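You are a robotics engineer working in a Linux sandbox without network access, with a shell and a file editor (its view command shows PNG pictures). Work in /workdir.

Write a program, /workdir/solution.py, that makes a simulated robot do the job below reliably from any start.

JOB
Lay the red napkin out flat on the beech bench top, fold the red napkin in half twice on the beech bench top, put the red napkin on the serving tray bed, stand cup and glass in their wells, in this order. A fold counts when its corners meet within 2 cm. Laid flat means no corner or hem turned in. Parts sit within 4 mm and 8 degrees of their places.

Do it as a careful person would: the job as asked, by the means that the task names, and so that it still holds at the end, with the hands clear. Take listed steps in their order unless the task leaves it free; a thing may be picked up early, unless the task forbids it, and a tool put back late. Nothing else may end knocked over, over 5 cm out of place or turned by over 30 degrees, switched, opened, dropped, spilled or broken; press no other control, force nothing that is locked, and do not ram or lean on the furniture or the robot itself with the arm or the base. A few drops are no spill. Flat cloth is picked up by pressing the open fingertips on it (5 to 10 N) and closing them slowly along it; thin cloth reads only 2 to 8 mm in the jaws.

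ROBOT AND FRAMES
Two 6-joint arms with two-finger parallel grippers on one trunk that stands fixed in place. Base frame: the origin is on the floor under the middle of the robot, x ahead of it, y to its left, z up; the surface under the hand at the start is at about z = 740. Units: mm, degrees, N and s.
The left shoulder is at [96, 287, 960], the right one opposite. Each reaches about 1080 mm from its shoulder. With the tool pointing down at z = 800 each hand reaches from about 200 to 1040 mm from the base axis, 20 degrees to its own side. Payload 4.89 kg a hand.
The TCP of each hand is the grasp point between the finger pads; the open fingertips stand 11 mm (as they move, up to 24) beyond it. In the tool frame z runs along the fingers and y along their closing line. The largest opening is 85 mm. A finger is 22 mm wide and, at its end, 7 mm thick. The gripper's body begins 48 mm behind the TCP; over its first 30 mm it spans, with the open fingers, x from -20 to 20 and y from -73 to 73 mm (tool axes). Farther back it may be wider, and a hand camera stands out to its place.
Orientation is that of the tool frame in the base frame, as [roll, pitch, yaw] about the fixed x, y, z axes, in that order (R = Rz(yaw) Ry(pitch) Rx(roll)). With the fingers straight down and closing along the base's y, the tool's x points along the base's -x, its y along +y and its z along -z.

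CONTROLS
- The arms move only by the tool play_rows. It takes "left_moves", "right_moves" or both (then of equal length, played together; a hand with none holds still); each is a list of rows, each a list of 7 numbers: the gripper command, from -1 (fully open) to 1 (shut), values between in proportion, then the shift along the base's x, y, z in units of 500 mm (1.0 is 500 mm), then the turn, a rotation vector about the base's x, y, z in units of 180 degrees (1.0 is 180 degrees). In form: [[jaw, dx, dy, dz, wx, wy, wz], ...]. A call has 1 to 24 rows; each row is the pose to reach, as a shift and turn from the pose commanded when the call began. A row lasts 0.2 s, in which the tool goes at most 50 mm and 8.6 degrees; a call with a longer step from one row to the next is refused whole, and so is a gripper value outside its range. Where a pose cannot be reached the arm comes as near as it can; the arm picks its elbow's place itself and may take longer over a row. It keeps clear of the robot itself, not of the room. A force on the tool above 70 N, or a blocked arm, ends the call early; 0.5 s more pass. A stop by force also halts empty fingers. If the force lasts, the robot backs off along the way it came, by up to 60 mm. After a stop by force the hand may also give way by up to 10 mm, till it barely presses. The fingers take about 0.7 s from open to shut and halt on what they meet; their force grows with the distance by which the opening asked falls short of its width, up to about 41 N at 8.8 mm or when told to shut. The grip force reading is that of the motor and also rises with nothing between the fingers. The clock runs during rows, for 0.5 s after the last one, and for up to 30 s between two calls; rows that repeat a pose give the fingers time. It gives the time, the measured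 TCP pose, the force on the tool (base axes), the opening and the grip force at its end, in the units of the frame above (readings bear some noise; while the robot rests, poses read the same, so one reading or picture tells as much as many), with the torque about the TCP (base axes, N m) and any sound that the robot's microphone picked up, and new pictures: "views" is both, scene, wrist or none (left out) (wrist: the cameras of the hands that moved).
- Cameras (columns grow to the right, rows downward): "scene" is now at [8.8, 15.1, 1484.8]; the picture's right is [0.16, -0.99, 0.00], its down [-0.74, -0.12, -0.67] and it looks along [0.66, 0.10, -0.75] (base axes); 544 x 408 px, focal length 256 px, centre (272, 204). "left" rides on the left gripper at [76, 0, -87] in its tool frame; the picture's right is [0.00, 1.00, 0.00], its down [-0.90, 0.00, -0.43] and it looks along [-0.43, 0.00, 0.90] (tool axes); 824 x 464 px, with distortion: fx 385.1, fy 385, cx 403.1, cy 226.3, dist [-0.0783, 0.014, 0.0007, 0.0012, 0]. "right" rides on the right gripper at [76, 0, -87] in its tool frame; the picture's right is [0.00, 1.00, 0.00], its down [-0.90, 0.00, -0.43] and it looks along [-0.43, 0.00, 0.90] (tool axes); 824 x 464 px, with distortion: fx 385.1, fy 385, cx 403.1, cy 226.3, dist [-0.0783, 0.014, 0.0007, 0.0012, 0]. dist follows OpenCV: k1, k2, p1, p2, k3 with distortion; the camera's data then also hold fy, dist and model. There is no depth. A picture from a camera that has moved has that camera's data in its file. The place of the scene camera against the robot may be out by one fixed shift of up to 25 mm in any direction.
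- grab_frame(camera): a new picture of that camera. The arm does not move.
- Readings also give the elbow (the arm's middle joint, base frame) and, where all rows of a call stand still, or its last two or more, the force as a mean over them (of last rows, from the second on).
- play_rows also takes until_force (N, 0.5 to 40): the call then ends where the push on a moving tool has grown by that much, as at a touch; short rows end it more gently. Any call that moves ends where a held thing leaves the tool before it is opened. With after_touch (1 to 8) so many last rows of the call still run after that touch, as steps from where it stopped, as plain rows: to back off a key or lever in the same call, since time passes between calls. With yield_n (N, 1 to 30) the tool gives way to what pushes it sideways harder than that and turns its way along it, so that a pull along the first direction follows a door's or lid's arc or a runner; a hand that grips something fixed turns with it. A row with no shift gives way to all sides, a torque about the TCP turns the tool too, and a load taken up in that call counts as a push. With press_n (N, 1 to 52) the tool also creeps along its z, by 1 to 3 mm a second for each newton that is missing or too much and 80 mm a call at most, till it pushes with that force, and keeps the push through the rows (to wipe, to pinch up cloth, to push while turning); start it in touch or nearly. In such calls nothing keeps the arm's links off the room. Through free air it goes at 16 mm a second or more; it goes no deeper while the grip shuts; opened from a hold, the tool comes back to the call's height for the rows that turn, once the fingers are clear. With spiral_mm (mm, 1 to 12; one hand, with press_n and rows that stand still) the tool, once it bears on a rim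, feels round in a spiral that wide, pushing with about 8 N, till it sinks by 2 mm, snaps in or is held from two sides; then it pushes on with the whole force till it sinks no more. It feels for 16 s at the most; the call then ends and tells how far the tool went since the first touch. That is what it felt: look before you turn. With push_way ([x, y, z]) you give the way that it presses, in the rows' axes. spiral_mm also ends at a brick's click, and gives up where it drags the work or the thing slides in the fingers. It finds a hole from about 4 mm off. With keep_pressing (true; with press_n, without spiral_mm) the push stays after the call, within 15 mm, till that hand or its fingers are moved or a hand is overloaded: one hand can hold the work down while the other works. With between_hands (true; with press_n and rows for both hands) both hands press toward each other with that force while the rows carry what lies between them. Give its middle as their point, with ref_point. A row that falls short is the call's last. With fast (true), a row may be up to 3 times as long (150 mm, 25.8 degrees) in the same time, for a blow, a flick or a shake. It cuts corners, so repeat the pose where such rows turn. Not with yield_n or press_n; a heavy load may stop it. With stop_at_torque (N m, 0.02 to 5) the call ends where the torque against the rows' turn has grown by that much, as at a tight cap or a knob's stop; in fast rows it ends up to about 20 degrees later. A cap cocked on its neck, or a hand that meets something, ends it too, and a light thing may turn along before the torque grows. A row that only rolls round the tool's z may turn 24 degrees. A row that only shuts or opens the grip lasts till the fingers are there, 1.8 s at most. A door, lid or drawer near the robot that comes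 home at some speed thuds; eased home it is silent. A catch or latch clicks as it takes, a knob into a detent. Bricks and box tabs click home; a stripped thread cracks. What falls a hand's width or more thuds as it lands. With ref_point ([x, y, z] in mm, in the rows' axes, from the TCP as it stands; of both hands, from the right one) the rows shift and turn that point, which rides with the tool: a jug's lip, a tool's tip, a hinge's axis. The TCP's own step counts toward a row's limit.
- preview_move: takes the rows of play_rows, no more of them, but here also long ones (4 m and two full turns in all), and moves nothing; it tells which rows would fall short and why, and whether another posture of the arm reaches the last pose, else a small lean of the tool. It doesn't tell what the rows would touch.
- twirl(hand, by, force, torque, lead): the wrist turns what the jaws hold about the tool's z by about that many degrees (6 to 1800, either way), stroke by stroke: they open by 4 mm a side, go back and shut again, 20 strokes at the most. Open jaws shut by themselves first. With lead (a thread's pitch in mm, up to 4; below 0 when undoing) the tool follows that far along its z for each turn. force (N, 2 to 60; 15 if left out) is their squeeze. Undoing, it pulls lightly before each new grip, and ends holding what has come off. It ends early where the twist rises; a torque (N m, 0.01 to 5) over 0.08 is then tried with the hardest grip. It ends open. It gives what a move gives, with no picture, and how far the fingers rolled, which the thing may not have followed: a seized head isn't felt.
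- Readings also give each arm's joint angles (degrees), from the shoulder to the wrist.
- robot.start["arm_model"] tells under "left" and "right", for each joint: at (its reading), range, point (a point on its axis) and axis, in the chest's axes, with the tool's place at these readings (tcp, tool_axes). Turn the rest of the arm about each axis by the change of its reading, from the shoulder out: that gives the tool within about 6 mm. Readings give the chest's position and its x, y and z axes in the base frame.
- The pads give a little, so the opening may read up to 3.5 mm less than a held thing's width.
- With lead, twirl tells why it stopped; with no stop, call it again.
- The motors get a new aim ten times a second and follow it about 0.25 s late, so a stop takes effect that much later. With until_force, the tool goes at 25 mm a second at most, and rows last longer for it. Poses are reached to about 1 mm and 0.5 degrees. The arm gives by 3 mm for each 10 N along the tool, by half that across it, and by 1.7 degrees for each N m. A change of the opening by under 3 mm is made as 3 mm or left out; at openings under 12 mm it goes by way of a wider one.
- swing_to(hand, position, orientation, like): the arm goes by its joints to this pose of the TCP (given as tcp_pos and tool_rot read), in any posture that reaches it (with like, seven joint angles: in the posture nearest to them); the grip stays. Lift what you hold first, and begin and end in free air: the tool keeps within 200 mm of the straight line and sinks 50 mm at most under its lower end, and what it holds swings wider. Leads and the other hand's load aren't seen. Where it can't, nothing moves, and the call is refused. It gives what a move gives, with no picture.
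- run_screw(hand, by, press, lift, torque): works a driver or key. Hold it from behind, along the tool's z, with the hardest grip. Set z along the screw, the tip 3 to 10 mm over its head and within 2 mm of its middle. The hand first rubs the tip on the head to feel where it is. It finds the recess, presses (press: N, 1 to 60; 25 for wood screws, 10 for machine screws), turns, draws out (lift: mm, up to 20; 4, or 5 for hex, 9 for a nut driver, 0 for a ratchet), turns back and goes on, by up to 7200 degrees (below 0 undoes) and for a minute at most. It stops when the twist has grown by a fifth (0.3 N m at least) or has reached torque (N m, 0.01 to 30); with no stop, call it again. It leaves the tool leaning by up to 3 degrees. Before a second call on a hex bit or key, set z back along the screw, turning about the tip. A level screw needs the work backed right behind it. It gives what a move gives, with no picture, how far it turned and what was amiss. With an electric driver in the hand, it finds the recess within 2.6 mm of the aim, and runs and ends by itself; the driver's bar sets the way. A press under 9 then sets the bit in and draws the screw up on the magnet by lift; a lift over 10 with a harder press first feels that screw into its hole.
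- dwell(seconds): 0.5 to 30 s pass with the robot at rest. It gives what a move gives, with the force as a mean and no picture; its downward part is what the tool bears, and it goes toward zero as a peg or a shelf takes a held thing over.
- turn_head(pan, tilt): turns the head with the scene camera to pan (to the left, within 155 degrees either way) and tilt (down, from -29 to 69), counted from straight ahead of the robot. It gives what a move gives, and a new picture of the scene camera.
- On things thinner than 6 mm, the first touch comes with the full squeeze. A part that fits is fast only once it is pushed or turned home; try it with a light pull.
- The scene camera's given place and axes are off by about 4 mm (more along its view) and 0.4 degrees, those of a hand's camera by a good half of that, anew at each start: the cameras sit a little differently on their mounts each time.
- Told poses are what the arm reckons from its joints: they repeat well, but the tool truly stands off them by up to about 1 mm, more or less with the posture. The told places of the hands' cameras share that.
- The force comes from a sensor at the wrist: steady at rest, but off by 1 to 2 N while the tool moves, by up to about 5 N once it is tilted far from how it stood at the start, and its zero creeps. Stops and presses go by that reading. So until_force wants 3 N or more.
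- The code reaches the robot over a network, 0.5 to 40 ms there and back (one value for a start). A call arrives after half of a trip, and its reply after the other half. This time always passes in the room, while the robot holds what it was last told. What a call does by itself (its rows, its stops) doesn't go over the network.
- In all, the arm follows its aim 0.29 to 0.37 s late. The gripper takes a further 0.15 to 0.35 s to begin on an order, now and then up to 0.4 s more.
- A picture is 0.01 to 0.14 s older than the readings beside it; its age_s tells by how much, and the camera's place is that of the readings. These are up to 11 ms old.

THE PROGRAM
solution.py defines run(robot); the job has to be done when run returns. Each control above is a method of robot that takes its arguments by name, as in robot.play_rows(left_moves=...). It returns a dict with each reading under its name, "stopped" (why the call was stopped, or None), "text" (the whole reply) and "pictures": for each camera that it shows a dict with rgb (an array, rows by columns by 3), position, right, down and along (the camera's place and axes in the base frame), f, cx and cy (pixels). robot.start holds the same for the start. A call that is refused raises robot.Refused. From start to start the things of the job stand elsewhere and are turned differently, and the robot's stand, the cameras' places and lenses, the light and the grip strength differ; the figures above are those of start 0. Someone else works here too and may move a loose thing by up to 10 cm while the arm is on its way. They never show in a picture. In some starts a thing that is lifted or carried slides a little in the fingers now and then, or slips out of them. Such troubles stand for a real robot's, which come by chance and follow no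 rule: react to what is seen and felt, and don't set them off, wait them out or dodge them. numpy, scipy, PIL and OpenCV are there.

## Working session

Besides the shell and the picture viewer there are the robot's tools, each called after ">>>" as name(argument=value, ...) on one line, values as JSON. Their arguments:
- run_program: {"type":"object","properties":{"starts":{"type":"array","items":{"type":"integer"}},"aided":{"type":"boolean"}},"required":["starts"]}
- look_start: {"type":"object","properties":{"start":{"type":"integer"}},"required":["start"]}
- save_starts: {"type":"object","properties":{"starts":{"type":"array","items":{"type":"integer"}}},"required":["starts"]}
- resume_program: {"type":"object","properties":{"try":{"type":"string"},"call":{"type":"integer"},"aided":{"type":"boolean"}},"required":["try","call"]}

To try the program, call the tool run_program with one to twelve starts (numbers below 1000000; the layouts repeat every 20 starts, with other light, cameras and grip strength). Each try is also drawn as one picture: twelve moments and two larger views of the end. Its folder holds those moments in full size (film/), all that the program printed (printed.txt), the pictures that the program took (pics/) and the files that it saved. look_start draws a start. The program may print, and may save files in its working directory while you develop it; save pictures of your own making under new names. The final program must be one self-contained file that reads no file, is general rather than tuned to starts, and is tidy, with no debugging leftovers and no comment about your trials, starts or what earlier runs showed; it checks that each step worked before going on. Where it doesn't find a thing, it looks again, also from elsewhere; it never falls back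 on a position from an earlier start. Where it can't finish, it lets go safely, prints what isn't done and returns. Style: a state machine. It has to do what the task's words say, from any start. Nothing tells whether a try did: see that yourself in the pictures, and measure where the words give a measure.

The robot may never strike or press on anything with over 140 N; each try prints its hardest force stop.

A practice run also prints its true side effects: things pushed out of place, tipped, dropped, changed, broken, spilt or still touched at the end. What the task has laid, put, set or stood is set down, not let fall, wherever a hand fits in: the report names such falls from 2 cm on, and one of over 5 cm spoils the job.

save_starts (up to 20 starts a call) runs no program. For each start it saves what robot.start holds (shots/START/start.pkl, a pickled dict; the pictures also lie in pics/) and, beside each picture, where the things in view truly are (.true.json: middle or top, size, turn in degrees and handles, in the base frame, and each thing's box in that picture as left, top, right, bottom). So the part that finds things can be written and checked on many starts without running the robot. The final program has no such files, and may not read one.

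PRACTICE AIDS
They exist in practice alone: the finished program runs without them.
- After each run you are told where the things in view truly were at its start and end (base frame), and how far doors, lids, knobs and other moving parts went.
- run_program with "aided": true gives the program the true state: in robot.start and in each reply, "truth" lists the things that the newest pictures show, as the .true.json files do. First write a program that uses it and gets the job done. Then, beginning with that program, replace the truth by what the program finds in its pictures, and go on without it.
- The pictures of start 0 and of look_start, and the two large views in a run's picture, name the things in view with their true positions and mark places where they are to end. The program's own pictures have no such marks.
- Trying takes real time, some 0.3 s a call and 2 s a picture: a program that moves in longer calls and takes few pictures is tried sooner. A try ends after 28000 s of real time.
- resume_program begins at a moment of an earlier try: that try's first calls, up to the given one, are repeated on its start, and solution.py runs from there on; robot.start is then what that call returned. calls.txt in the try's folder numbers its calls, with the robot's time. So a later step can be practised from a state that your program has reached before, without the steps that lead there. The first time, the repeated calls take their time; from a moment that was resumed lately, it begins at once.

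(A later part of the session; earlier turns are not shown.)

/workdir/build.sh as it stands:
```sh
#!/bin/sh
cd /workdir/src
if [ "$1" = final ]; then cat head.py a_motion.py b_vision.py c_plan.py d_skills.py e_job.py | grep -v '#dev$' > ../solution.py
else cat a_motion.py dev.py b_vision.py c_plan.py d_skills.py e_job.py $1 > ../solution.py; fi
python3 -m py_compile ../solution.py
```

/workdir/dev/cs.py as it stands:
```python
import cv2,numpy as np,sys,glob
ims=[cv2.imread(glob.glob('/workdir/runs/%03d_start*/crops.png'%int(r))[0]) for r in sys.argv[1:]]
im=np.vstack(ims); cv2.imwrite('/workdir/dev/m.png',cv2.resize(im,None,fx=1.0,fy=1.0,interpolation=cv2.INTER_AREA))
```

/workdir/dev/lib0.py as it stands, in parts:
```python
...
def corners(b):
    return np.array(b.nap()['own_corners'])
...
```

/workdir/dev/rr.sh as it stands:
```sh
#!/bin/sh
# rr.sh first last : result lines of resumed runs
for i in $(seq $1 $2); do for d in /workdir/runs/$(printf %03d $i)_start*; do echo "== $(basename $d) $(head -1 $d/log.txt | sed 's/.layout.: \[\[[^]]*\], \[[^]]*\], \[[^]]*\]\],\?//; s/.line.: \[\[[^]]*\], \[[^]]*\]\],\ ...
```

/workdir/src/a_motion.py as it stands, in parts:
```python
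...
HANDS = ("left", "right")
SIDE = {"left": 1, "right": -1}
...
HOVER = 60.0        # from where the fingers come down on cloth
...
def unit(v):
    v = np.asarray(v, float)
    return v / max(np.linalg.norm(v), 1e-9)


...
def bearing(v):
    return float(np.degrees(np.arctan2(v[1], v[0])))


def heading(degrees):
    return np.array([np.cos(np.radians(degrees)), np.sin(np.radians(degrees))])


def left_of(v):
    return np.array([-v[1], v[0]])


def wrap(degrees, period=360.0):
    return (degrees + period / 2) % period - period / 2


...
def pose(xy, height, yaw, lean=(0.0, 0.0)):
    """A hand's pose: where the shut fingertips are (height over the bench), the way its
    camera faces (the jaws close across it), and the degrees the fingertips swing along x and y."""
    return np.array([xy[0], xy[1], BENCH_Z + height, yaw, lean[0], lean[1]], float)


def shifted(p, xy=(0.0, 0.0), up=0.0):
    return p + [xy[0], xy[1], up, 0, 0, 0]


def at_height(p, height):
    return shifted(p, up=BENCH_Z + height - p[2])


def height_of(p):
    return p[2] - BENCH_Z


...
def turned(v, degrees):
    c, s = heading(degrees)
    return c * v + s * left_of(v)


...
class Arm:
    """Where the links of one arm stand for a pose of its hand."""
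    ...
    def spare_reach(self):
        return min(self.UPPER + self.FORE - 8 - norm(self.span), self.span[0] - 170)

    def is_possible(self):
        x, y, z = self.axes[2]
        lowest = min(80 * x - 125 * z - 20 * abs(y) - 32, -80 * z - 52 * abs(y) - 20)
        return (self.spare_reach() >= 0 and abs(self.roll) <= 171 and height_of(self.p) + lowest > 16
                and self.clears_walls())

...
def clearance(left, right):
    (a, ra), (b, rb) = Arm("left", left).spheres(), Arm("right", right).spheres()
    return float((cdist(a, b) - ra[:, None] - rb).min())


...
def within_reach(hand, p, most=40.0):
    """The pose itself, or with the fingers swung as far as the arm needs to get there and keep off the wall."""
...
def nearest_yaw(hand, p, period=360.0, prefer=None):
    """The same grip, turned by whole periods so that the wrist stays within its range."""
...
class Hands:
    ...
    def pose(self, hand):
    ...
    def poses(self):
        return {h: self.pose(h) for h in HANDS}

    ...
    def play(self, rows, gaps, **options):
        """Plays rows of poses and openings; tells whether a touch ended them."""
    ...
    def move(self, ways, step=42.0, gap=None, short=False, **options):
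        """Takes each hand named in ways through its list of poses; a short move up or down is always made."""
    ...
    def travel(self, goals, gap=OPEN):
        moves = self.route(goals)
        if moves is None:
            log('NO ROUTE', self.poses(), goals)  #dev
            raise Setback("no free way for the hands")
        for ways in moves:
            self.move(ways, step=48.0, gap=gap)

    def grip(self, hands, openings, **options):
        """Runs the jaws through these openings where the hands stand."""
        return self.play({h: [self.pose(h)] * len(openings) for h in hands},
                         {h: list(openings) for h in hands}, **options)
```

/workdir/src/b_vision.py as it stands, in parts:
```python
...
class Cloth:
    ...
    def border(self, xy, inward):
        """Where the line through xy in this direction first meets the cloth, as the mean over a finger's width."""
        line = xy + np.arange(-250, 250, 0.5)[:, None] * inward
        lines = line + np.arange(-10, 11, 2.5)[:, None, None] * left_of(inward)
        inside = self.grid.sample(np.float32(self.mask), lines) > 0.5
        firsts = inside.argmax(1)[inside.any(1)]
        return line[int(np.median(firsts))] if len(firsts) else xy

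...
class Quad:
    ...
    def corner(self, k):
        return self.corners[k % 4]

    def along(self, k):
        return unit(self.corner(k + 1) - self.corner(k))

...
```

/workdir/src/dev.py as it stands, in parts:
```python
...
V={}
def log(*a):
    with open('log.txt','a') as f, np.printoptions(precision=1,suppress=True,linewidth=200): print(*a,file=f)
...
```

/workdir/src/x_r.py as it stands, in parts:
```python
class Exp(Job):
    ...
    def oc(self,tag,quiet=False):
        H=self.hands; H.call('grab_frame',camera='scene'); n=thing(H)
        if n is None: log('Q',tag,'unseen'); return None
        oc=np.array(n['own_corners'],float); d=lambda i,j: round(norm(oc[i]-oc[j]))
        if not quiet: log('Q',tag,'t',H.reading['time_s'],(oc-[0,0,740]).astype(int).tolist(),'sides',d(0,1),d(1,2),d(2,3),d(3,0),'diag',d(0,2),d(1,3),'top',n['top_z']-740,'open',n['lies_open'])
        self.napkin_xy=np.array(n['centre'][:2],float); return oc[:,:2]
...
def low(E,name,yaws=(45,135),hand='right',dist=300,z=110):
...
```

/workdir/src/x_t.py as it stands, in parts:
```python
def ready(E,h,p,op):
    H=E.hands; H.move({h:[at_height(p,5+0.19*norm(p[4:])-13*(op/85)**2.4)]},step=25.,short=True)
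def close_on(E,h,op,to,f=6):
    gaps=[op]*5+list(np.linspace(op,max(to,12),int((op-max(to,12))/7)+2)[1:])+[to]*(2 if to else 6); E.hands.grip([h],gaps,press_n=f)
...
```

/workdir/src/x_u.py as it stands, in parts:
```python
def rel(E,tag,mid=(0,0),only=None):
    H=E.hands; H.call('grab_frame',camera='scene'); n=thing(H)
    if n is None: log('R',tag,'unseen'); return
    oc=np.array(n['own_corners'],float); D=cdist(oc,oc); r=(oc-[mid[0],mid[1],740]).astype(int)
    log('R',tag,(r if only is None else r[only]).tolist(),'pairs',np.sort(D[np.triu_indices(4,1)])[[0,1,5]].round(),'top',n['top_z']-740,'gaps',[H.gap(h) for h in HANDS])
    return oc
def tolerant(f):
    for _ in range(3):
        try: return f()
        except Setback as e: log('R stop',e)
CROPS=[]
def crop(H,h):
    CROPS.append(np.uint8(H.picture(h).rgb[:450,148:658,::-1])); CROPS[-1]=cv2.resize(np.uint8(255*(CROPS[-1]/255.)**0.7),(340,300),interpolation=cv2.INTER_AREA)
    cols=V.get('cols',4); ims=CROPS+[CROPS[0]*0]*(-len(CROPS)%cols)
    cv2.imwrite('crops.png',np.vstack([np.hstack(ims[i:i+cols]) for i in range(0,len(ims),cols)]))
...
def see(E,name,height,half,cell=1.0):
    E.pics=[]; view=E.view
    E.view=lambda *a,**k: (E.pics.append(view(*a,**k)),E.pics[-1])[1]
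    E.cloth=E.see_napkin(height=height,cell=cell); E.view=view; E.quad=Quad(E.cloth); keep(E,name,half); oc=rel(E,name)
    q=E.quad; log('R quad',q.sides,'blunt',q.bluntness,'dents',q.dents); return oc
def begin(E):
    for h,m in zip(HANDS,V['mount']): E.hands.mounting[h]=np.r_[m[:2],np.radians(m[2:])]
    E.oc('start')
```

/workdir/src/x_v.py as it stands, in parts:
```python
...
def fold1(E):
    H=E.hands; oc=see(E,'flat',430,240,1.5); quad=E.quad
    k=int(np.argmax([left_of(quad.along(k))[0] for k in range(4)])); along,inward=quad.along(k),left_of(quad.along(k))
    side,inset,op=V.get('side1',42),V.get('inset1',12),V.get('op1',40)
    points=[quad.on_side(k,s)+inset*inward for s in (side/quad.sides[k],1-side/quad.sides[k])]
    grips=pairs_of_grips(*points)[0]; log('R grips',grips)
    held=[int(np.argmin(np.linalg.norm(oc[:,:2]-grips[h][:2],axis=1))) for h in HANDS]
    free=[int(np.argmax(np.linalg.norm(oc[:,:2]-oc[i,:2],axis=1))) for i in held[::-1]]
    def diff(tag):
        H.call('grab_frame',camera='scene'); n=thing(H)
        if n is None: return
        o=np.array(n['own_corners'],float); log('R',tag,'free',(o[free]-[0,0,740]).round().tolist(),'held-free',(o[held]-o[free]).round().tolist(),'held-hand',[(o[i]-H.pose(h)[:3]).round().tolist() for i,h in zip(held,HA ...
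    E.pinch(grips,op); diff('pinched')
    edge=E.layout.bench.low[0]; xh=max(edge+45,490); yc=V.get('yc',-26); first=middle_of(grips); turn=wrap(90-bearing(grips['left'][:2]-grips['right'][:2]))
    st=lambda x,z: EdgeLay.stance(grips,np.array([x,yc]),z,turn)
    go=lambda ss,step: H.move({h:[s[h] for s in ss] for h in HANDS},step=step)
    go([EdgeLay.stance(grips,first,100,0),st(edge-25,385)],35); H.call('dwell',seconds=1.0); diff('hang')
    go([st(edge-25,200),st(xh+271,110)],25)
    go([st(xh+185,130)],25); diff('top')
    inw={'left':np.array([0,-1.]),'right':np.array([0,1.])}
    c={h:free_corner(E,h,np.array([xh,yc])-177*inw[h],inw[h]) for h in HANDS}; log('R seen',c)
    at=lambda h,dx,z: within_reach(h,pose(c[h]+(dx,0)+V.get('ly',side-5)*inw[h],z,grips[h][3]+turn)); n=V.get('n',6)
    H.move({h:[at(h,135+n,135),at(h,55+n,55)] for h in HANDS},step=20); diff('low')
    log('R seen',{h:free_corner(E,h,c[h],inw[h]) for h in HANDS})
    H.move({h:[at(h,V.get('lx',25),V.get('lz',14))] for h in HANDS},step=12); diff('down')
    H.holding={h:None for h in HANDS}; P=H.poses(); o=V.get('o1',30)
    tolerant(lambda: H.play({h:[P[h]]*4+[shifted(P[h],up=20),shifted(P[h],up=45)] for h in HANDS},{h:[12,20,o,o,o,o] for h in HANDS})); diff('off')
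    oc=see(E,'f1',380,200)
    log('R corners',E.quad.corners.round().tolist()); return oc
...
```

View /workdir/runs/095_start5/film.png

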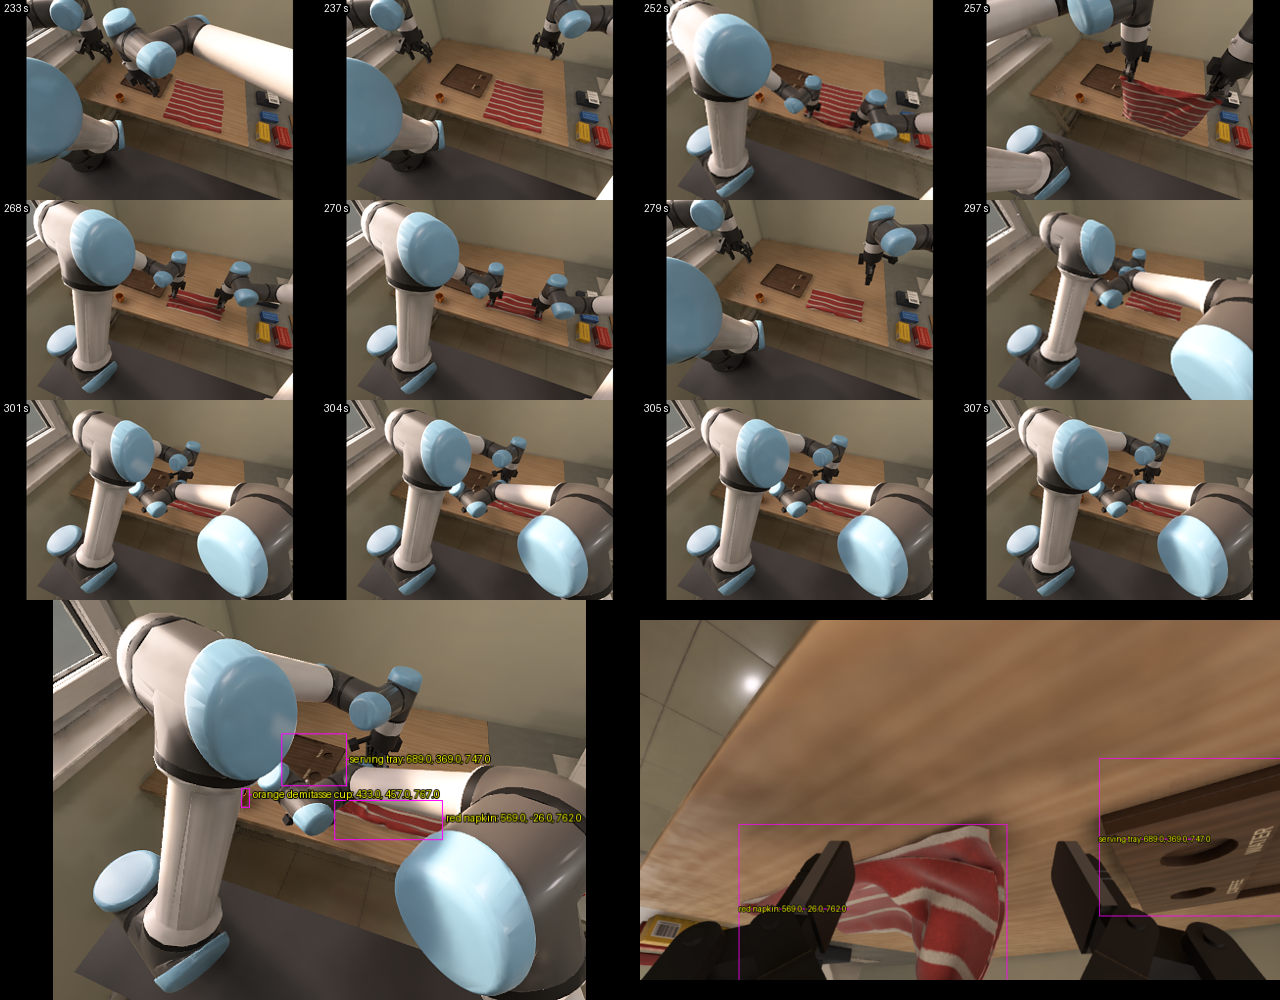

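```bash
cd /workdir; cat > src/x_z.py <<'EOF'
def to_edge(E):
    H=E.hands; q=E.quad; k=int(np.argmax([left_of(q.along(k))[0] for k in range(4)])); C=q.corner(k+1)
    u=unit(q.along(k+2)-q.along(k)); v=-left_of(u); W=(q.sides[(k+1)%4]+q.sides[k-1])/2; L=q.sides[k]
    edge=E.layout.bench.low[0]; goal=np.array([edge-V.get('O',52),V.get('y0',-60)]); turn=wrap(V.get('az',28)-bearing(u))
    mid=C+L/2*u+W/2*v; mid2=goal+turned(mid-C,turn)
    st=lambda t,z: {h:within_reach(h,pose(mid+t*(mid2-mid)+turned(SIDE[h]*(L/2-V.get('pin',75))*u,t*turn),z,bearing(-SIDE[h]*u)+t*turn)) for h in HANDS}
    H.travel(st(0,HOVER),gap=V.get('pg',76)); H.move({h:[p] for h,p in st(0,-2).items()},step=25.,short=True); H.grip(HANDS,[V.get('pg',76)]*5,press_n=4)
    z=np.mean([height_of(p) for p in H.poses().values()]); ss=[st(t,z) for t in np.linspace(0,1,9)[1:]]
    log('R clear',[round(clearance(*s.values())) for s in ss],z)
    H.move({h:[s[h] for s in ss] for h in HANDS},step=14.,press_n=4,short=True); rel(E,'slid',goal)
    H.move({h:[at_height(p,HOVER)] for h,p in H.poses().items()},short=True); E.napkin_xy=mid2
    return goal,turned(u,turn),L,W
def fold2(E,oc):
    H=E.hands; order=np.argsort(oc[:,1]); ids=order[:2]; far=order[2:]
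    C,u,L,W=to_edge(E); oc=see(E,'f1b',380,230); CROPS.append(cv2.resize(cv2.imread('f1b.png'),(340,340))[20:320]); c=E.cloth; v=-left_of(u)
    a,b=[c.border(C+s*u,v) for s in (100,L-100)]; u=unit(b-a); v=-left_of(u); C=a+u*((c.border(a+(W-25)*v,u)-a)@u)
    q=E.quad; goal,gs=[q.corners[np.argmax(q.corners@(u+w*v))] for w in (-1,1)]; S0=c.border(C+30*u,-v)-30*u
    log('R C',C,'u',bearing(u),'goal',goal,gs,'S0',S0,'true',oc[ids,:2].mean(0),oc[far,:2].mean(0))
    edge=E.layout.bench.low[0]; x=edge-V.get('cl',23); hem=C+u*(x-C[0])/u[0]; a=V.get('a',45); gap=V.get('gap',66); n=np.array([0,-1.]); cs,sn=heading(a)
    def P(d,z,g):  # lower fingertip d inside the hem at height z
        back=13*(g/85)**2.4
        return pose(hem+(d+g/2*cs+back*sn)*n,z+g/2*sn-back*cs,-180,a*n)
    d,deep=V.get('d',20),V.get('deep',-36); op=V.get('ops',44); ends,ins=V.get('ends',18),V.get('ins',12)
    S=nearest_yaw('right',pose(S0+ends*u-ins*v,0,bearing(u)))
    log('R roll',Arm('left',P(d,deep,gap)).roll,Arm('left',P(d,deep,gap)).spare_reach(),clearance(P(d,deep,gap),at_height(S,HOVER)))
    H.travel({'left':P(-35,90,gap),'right':at_height(S,100)},gap=gap)
    H.move({'left':[P(-35,20,gap)]},short=True); crop(H,'left')
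    t=H.move({'left':[P(-25,deep,gap),P(d,deep,gap)]},step=6.,short=True,until_force=8); log('R touched',t); crop(H,'left')
    steps=[(deep/2,gap-8),(-6,gap-20),(0,30),(3,14),(5,0),(5,0),(5,0),(5,0)]
    H.play({'left':[P(d,z,g) for z,g in steps]},{'left':[g for z,g in steps]}); H.holding['left']='napkin'; crop(H,'left'); tip=H.pose('left')[:2]
    ug,vg=(tip-C)@u,(tip-C)@v; log('R grip',ug,vg); rel(E,'gripped',C,ids)
    H.move({'left':[shifted(H.pose('left'),V.get('give',14)*v,10)]},short=True)
    H.move({'right':[at_height(S,40)]},gap=op); ready(E,'right',S,op); close_on(E,'right',op,0); H.holding['right']='napkin'; crop(H,'right'); now=rel(E,'both',C,ids)
    log('R far moved',now[far,:2].mean(0)-oc[far,:2].mean(0)); P0=H.poses(); b2=V.get('b',50); az=bearing(v)+V.get('laz',15)
    last={'left':pose(goal+(vg+V.get('lv',0))*v-(ug+V.get('lu',0))*u,V.get('zr',14),az+90,b2*heading(az)),'right':pose(gs-ends*u-V.get('lands',24)*v,V.get('zl',14),P0['right'][3]-V.get('yaw',170))}
    ways={h:[] for h in HANDS}
    for t,z,r in V.get('arc',[(0.08,35,0.03),(0.25,90,0.25),(0.48,150,0.5),(0.7,105,0.75),(0.9,42,0.97),(1,0,1)]):
        for h in HANDS:
            p=P0[h]+r*(last[h]-P0[h]); p[:3]=P0[h][:3]+t*(last[h][:3]-P0[h][:3]); p[2]=max(p[2],740+z); p[:2]-=(h=='right')*V.get('slack',15)*min(1,8*r*(1-r))*v; ways[h].append(p)
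    log('R free',[(round(clearance(l,r)),int(Arm('left',l).is_possible()),int(Arm('right',r).is_possible())) for l,r in zip(ways['left'],ways['right'])])
    if min(clearance(l,r) for l,r in zip(ways['left'],ways['right']))<5: return
    H.move({h:w[:3] for h,w in ways.items()},step=25,short=True); rel(E,'top',goal)
    H.move({h:w[3:5] for h,w in ways.items()},step=25,short=True); rel(E,'near',goal); crop(H,'left'); crop(H,'right')
    H.move({h:w[5:] for h,w in ways.items()},step=12,short=True); rel(E,'down',goal); crop(H,'left'); crop(H,'right')
    R=H.poses(); H.holding={h:None for h in HANDS}; o=heading(az)
    tolerant(lambda: H.play({'left':[shifted(R['left'],up=z) for z in (1,3,4,4)],'right':[shifted(R['right'],up=4)]*4},{'left':[14]*4,'right':[30]*4}))
    tolerant(lambda: H.move({'left':[shifted(R['left'],-30*o,8),shifted(R['left'],-50*o,70)],'right':[shifted(R['right'],up=40),shifted(R['right'],up=90)]},step=12,short=True))
    rel(E,'off',goal); see(E,'f2',320,150); CROPS.append(cv2.resize(cv2.imread('f2.png'),(340,340))[20:320]); crop(H,'left')
def experiment(E,H):
    begin(E); oc=fold1(E) if V.get('f1',1) else see(E,'f1',380,200)
    CROPS.append(cv2.resize(cv2.imread('f1.png'),(340,340))[20:320]); fold2(E,oc)
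EOF
sed -i "s/xh=max(edge+45,490)/xh=edge+70/" src/x_v.py
./build.sh "x_r.py x_u.py x_t.py x_v.py x_z.py"; cd dev; python3 -c "from st import *; Q(S5, dict(cols=4,yc=-50))"
```

```text
(no output)
```

>>> resume_program(try="072_start5", call=112, aided=true)

```text
start 5: the program ran to its end; ended at 346 s after 78 calls; force stops 0; side effects: none; picture: runs/096_start5/film.png
truly, at the start (base frame, mm): red napkin middle [772.0, -211.0, 748.0], its own corners [[718.0, -84.0, 741.0], [820.0, -265.0, 754.0], [783.0, -164.0, 754.0], [899.0, -204.0, 749.0]], 36% lying open; beech bench top top [780.0, 250.0, 740.0], turned 90.0 degrees; serving tray bed top [693.0, 411.0, 746.0], turned 174.0 degrees; serving tray middle [689.0, 369.0, 747.0], turned 174.0 degrees; orange demitasse cup middle [476.0, -78.0, 767.0], turned -5.0 degrees; small water glass middle [536.0, -266.0, 778.0], turned 125.0 degrees; almond cookie box middle [485.0, -420.0, 759.0], turned -3.0 degrees; sugar cube box middle [608.0, -470.0, 755.0], turned -87.0 degrees; shipping label middle [725.0, -475.0, 815.0], turned -90.0 degrees; ground coffee pack middle [485.0, -515.0, 760.0], turned 2.0 degrees
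truly, at the end (base frame, mm): red napkin middle [610.0, 9.0, 744.0], its own corners [[640.0, 126.0, 741.0], [641.0, 121.0, 745.0], [632.0, 116.0, 745.0], [624.0, 125.0, 757.0]], 27% lying open; beech bench top top [780.0, 250.0, 740.0], turned 90.0 degrees; serving tray middle [689.0, 369.0, 747.0], turned 174.0 degrees
```

```bash
cd /workdir; dev/rr.sh 96 96 | tail -n +12; python3 dev/cs.py 96
```

```text
R off free [[447.0, 134.0, 4.0], [447.0, -214.0, 1.0]] held-free [[2.0, -6.0, -1.0], [1.0, -5.0, 0.0]] held-hand [[-20.0, 34.0, -56.0], [-27.0, -39.0, -59.0]] top 18.0
R f1 [[447, 134, 4], [449, 128, 3], [448, -219, 1], [447, -214, 1]] pairs [  5.   6. 353.] top 18.0 gaps [85.2, 85.2]
R quad [357.8 175.5 361.  174.7] blunt [4.6 6.  2.7 1.4] dents [11.3  6.5  7.   6.8]
R corners [[446.0, 135.0], [447.0, -223.0], [622.0, -232.0], [621.0, 129.0]]
R clear [120, 120, 120, 119, 114, 105, 94, 80] -6.149908614852961
R slid [[294, 183, 3], [292, 176, 5], [11, -26, -11], [25, -24, -26]] pairs [  8.  21. 352.] top 17.0 gaps [76.8, 77.1]
R f1b [[624, 123, 3], [622, 116, 5], [342, -86, -13], [355, -84, -27]] pairs [  8.  19. 351.] top 17.0 gaps [85.2, 85.2]
R quad [304.7 182.8 363.4 177.5] blunt [7.9 0.6 2.4 2.1] dents [ 9.8 -6.4  7.8 10.6]
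R C [334.  -90.5] u 34.32781652832423 goal [628.1 126.1] [725.6 -22.2] S0 [ 431.2 -233. ] true [348.5 -85. ] [623.  119.5]
R roll -137.47050664600496 185.46477306561331 58.611801631650536
R touched False
R grip 18.688296928722707 16.39521182997872
R gripped [[11, 17, 27], [18, 14, 23]] pairs [  7.   9. 341.] top 35.0 gaps [2.1, 66.3]
R both [[20, 4, 37], [28, 1, 34]] pairs [  9.   9. 343.] top 45.0 gaps [2.1, 12.0]
R far moved [-1.  -1.5]
R free [(36, 1, 1), (41, 1, 1), (45, 1, 1), (55, 1, 1), (52, 1, 1), (56, 0, 1)]
R top [[6, -2, 4], [2, -9, 5], [-145, -117, 174], [-144, -122, 173]] pairs [  5.   8. 256.] top 174.0 gaps [2.1, 2.1]
R near [[6, -2, 4], [3, -9, 5], [-43, -29, 59], [-38, -27, 58]] pairs [ 5.  8. 79.] top 62.0 gaps [2.7, 2.7]
R down [[6, 0, 1], [2, -6, 2], [-15, -9, 29], [-13, -6, 30]] pairs [ 4.  7. 37.] top 34.0 gaps [2.1, 2.7]
R off [[11, 0, 1], [12, -5, 5], [3, -10, 5], [-4, -1, 17]] pairs [ 6. 10. 23.] top 21.0 gaps [14.1, 30.0]
R f2 [[640, 126, 1], [641, 121, 5], [632, 116, 5], [624, 125, 17]] pairs [ 6. 10. 23.] top 21.0 gaps [14.1, 85.2]
R quad [172.6 185.9 186.1 187.3] blunt [12.6  4.9  2.9 14.6] dents [14.   0.1  1.1 11.9]
```

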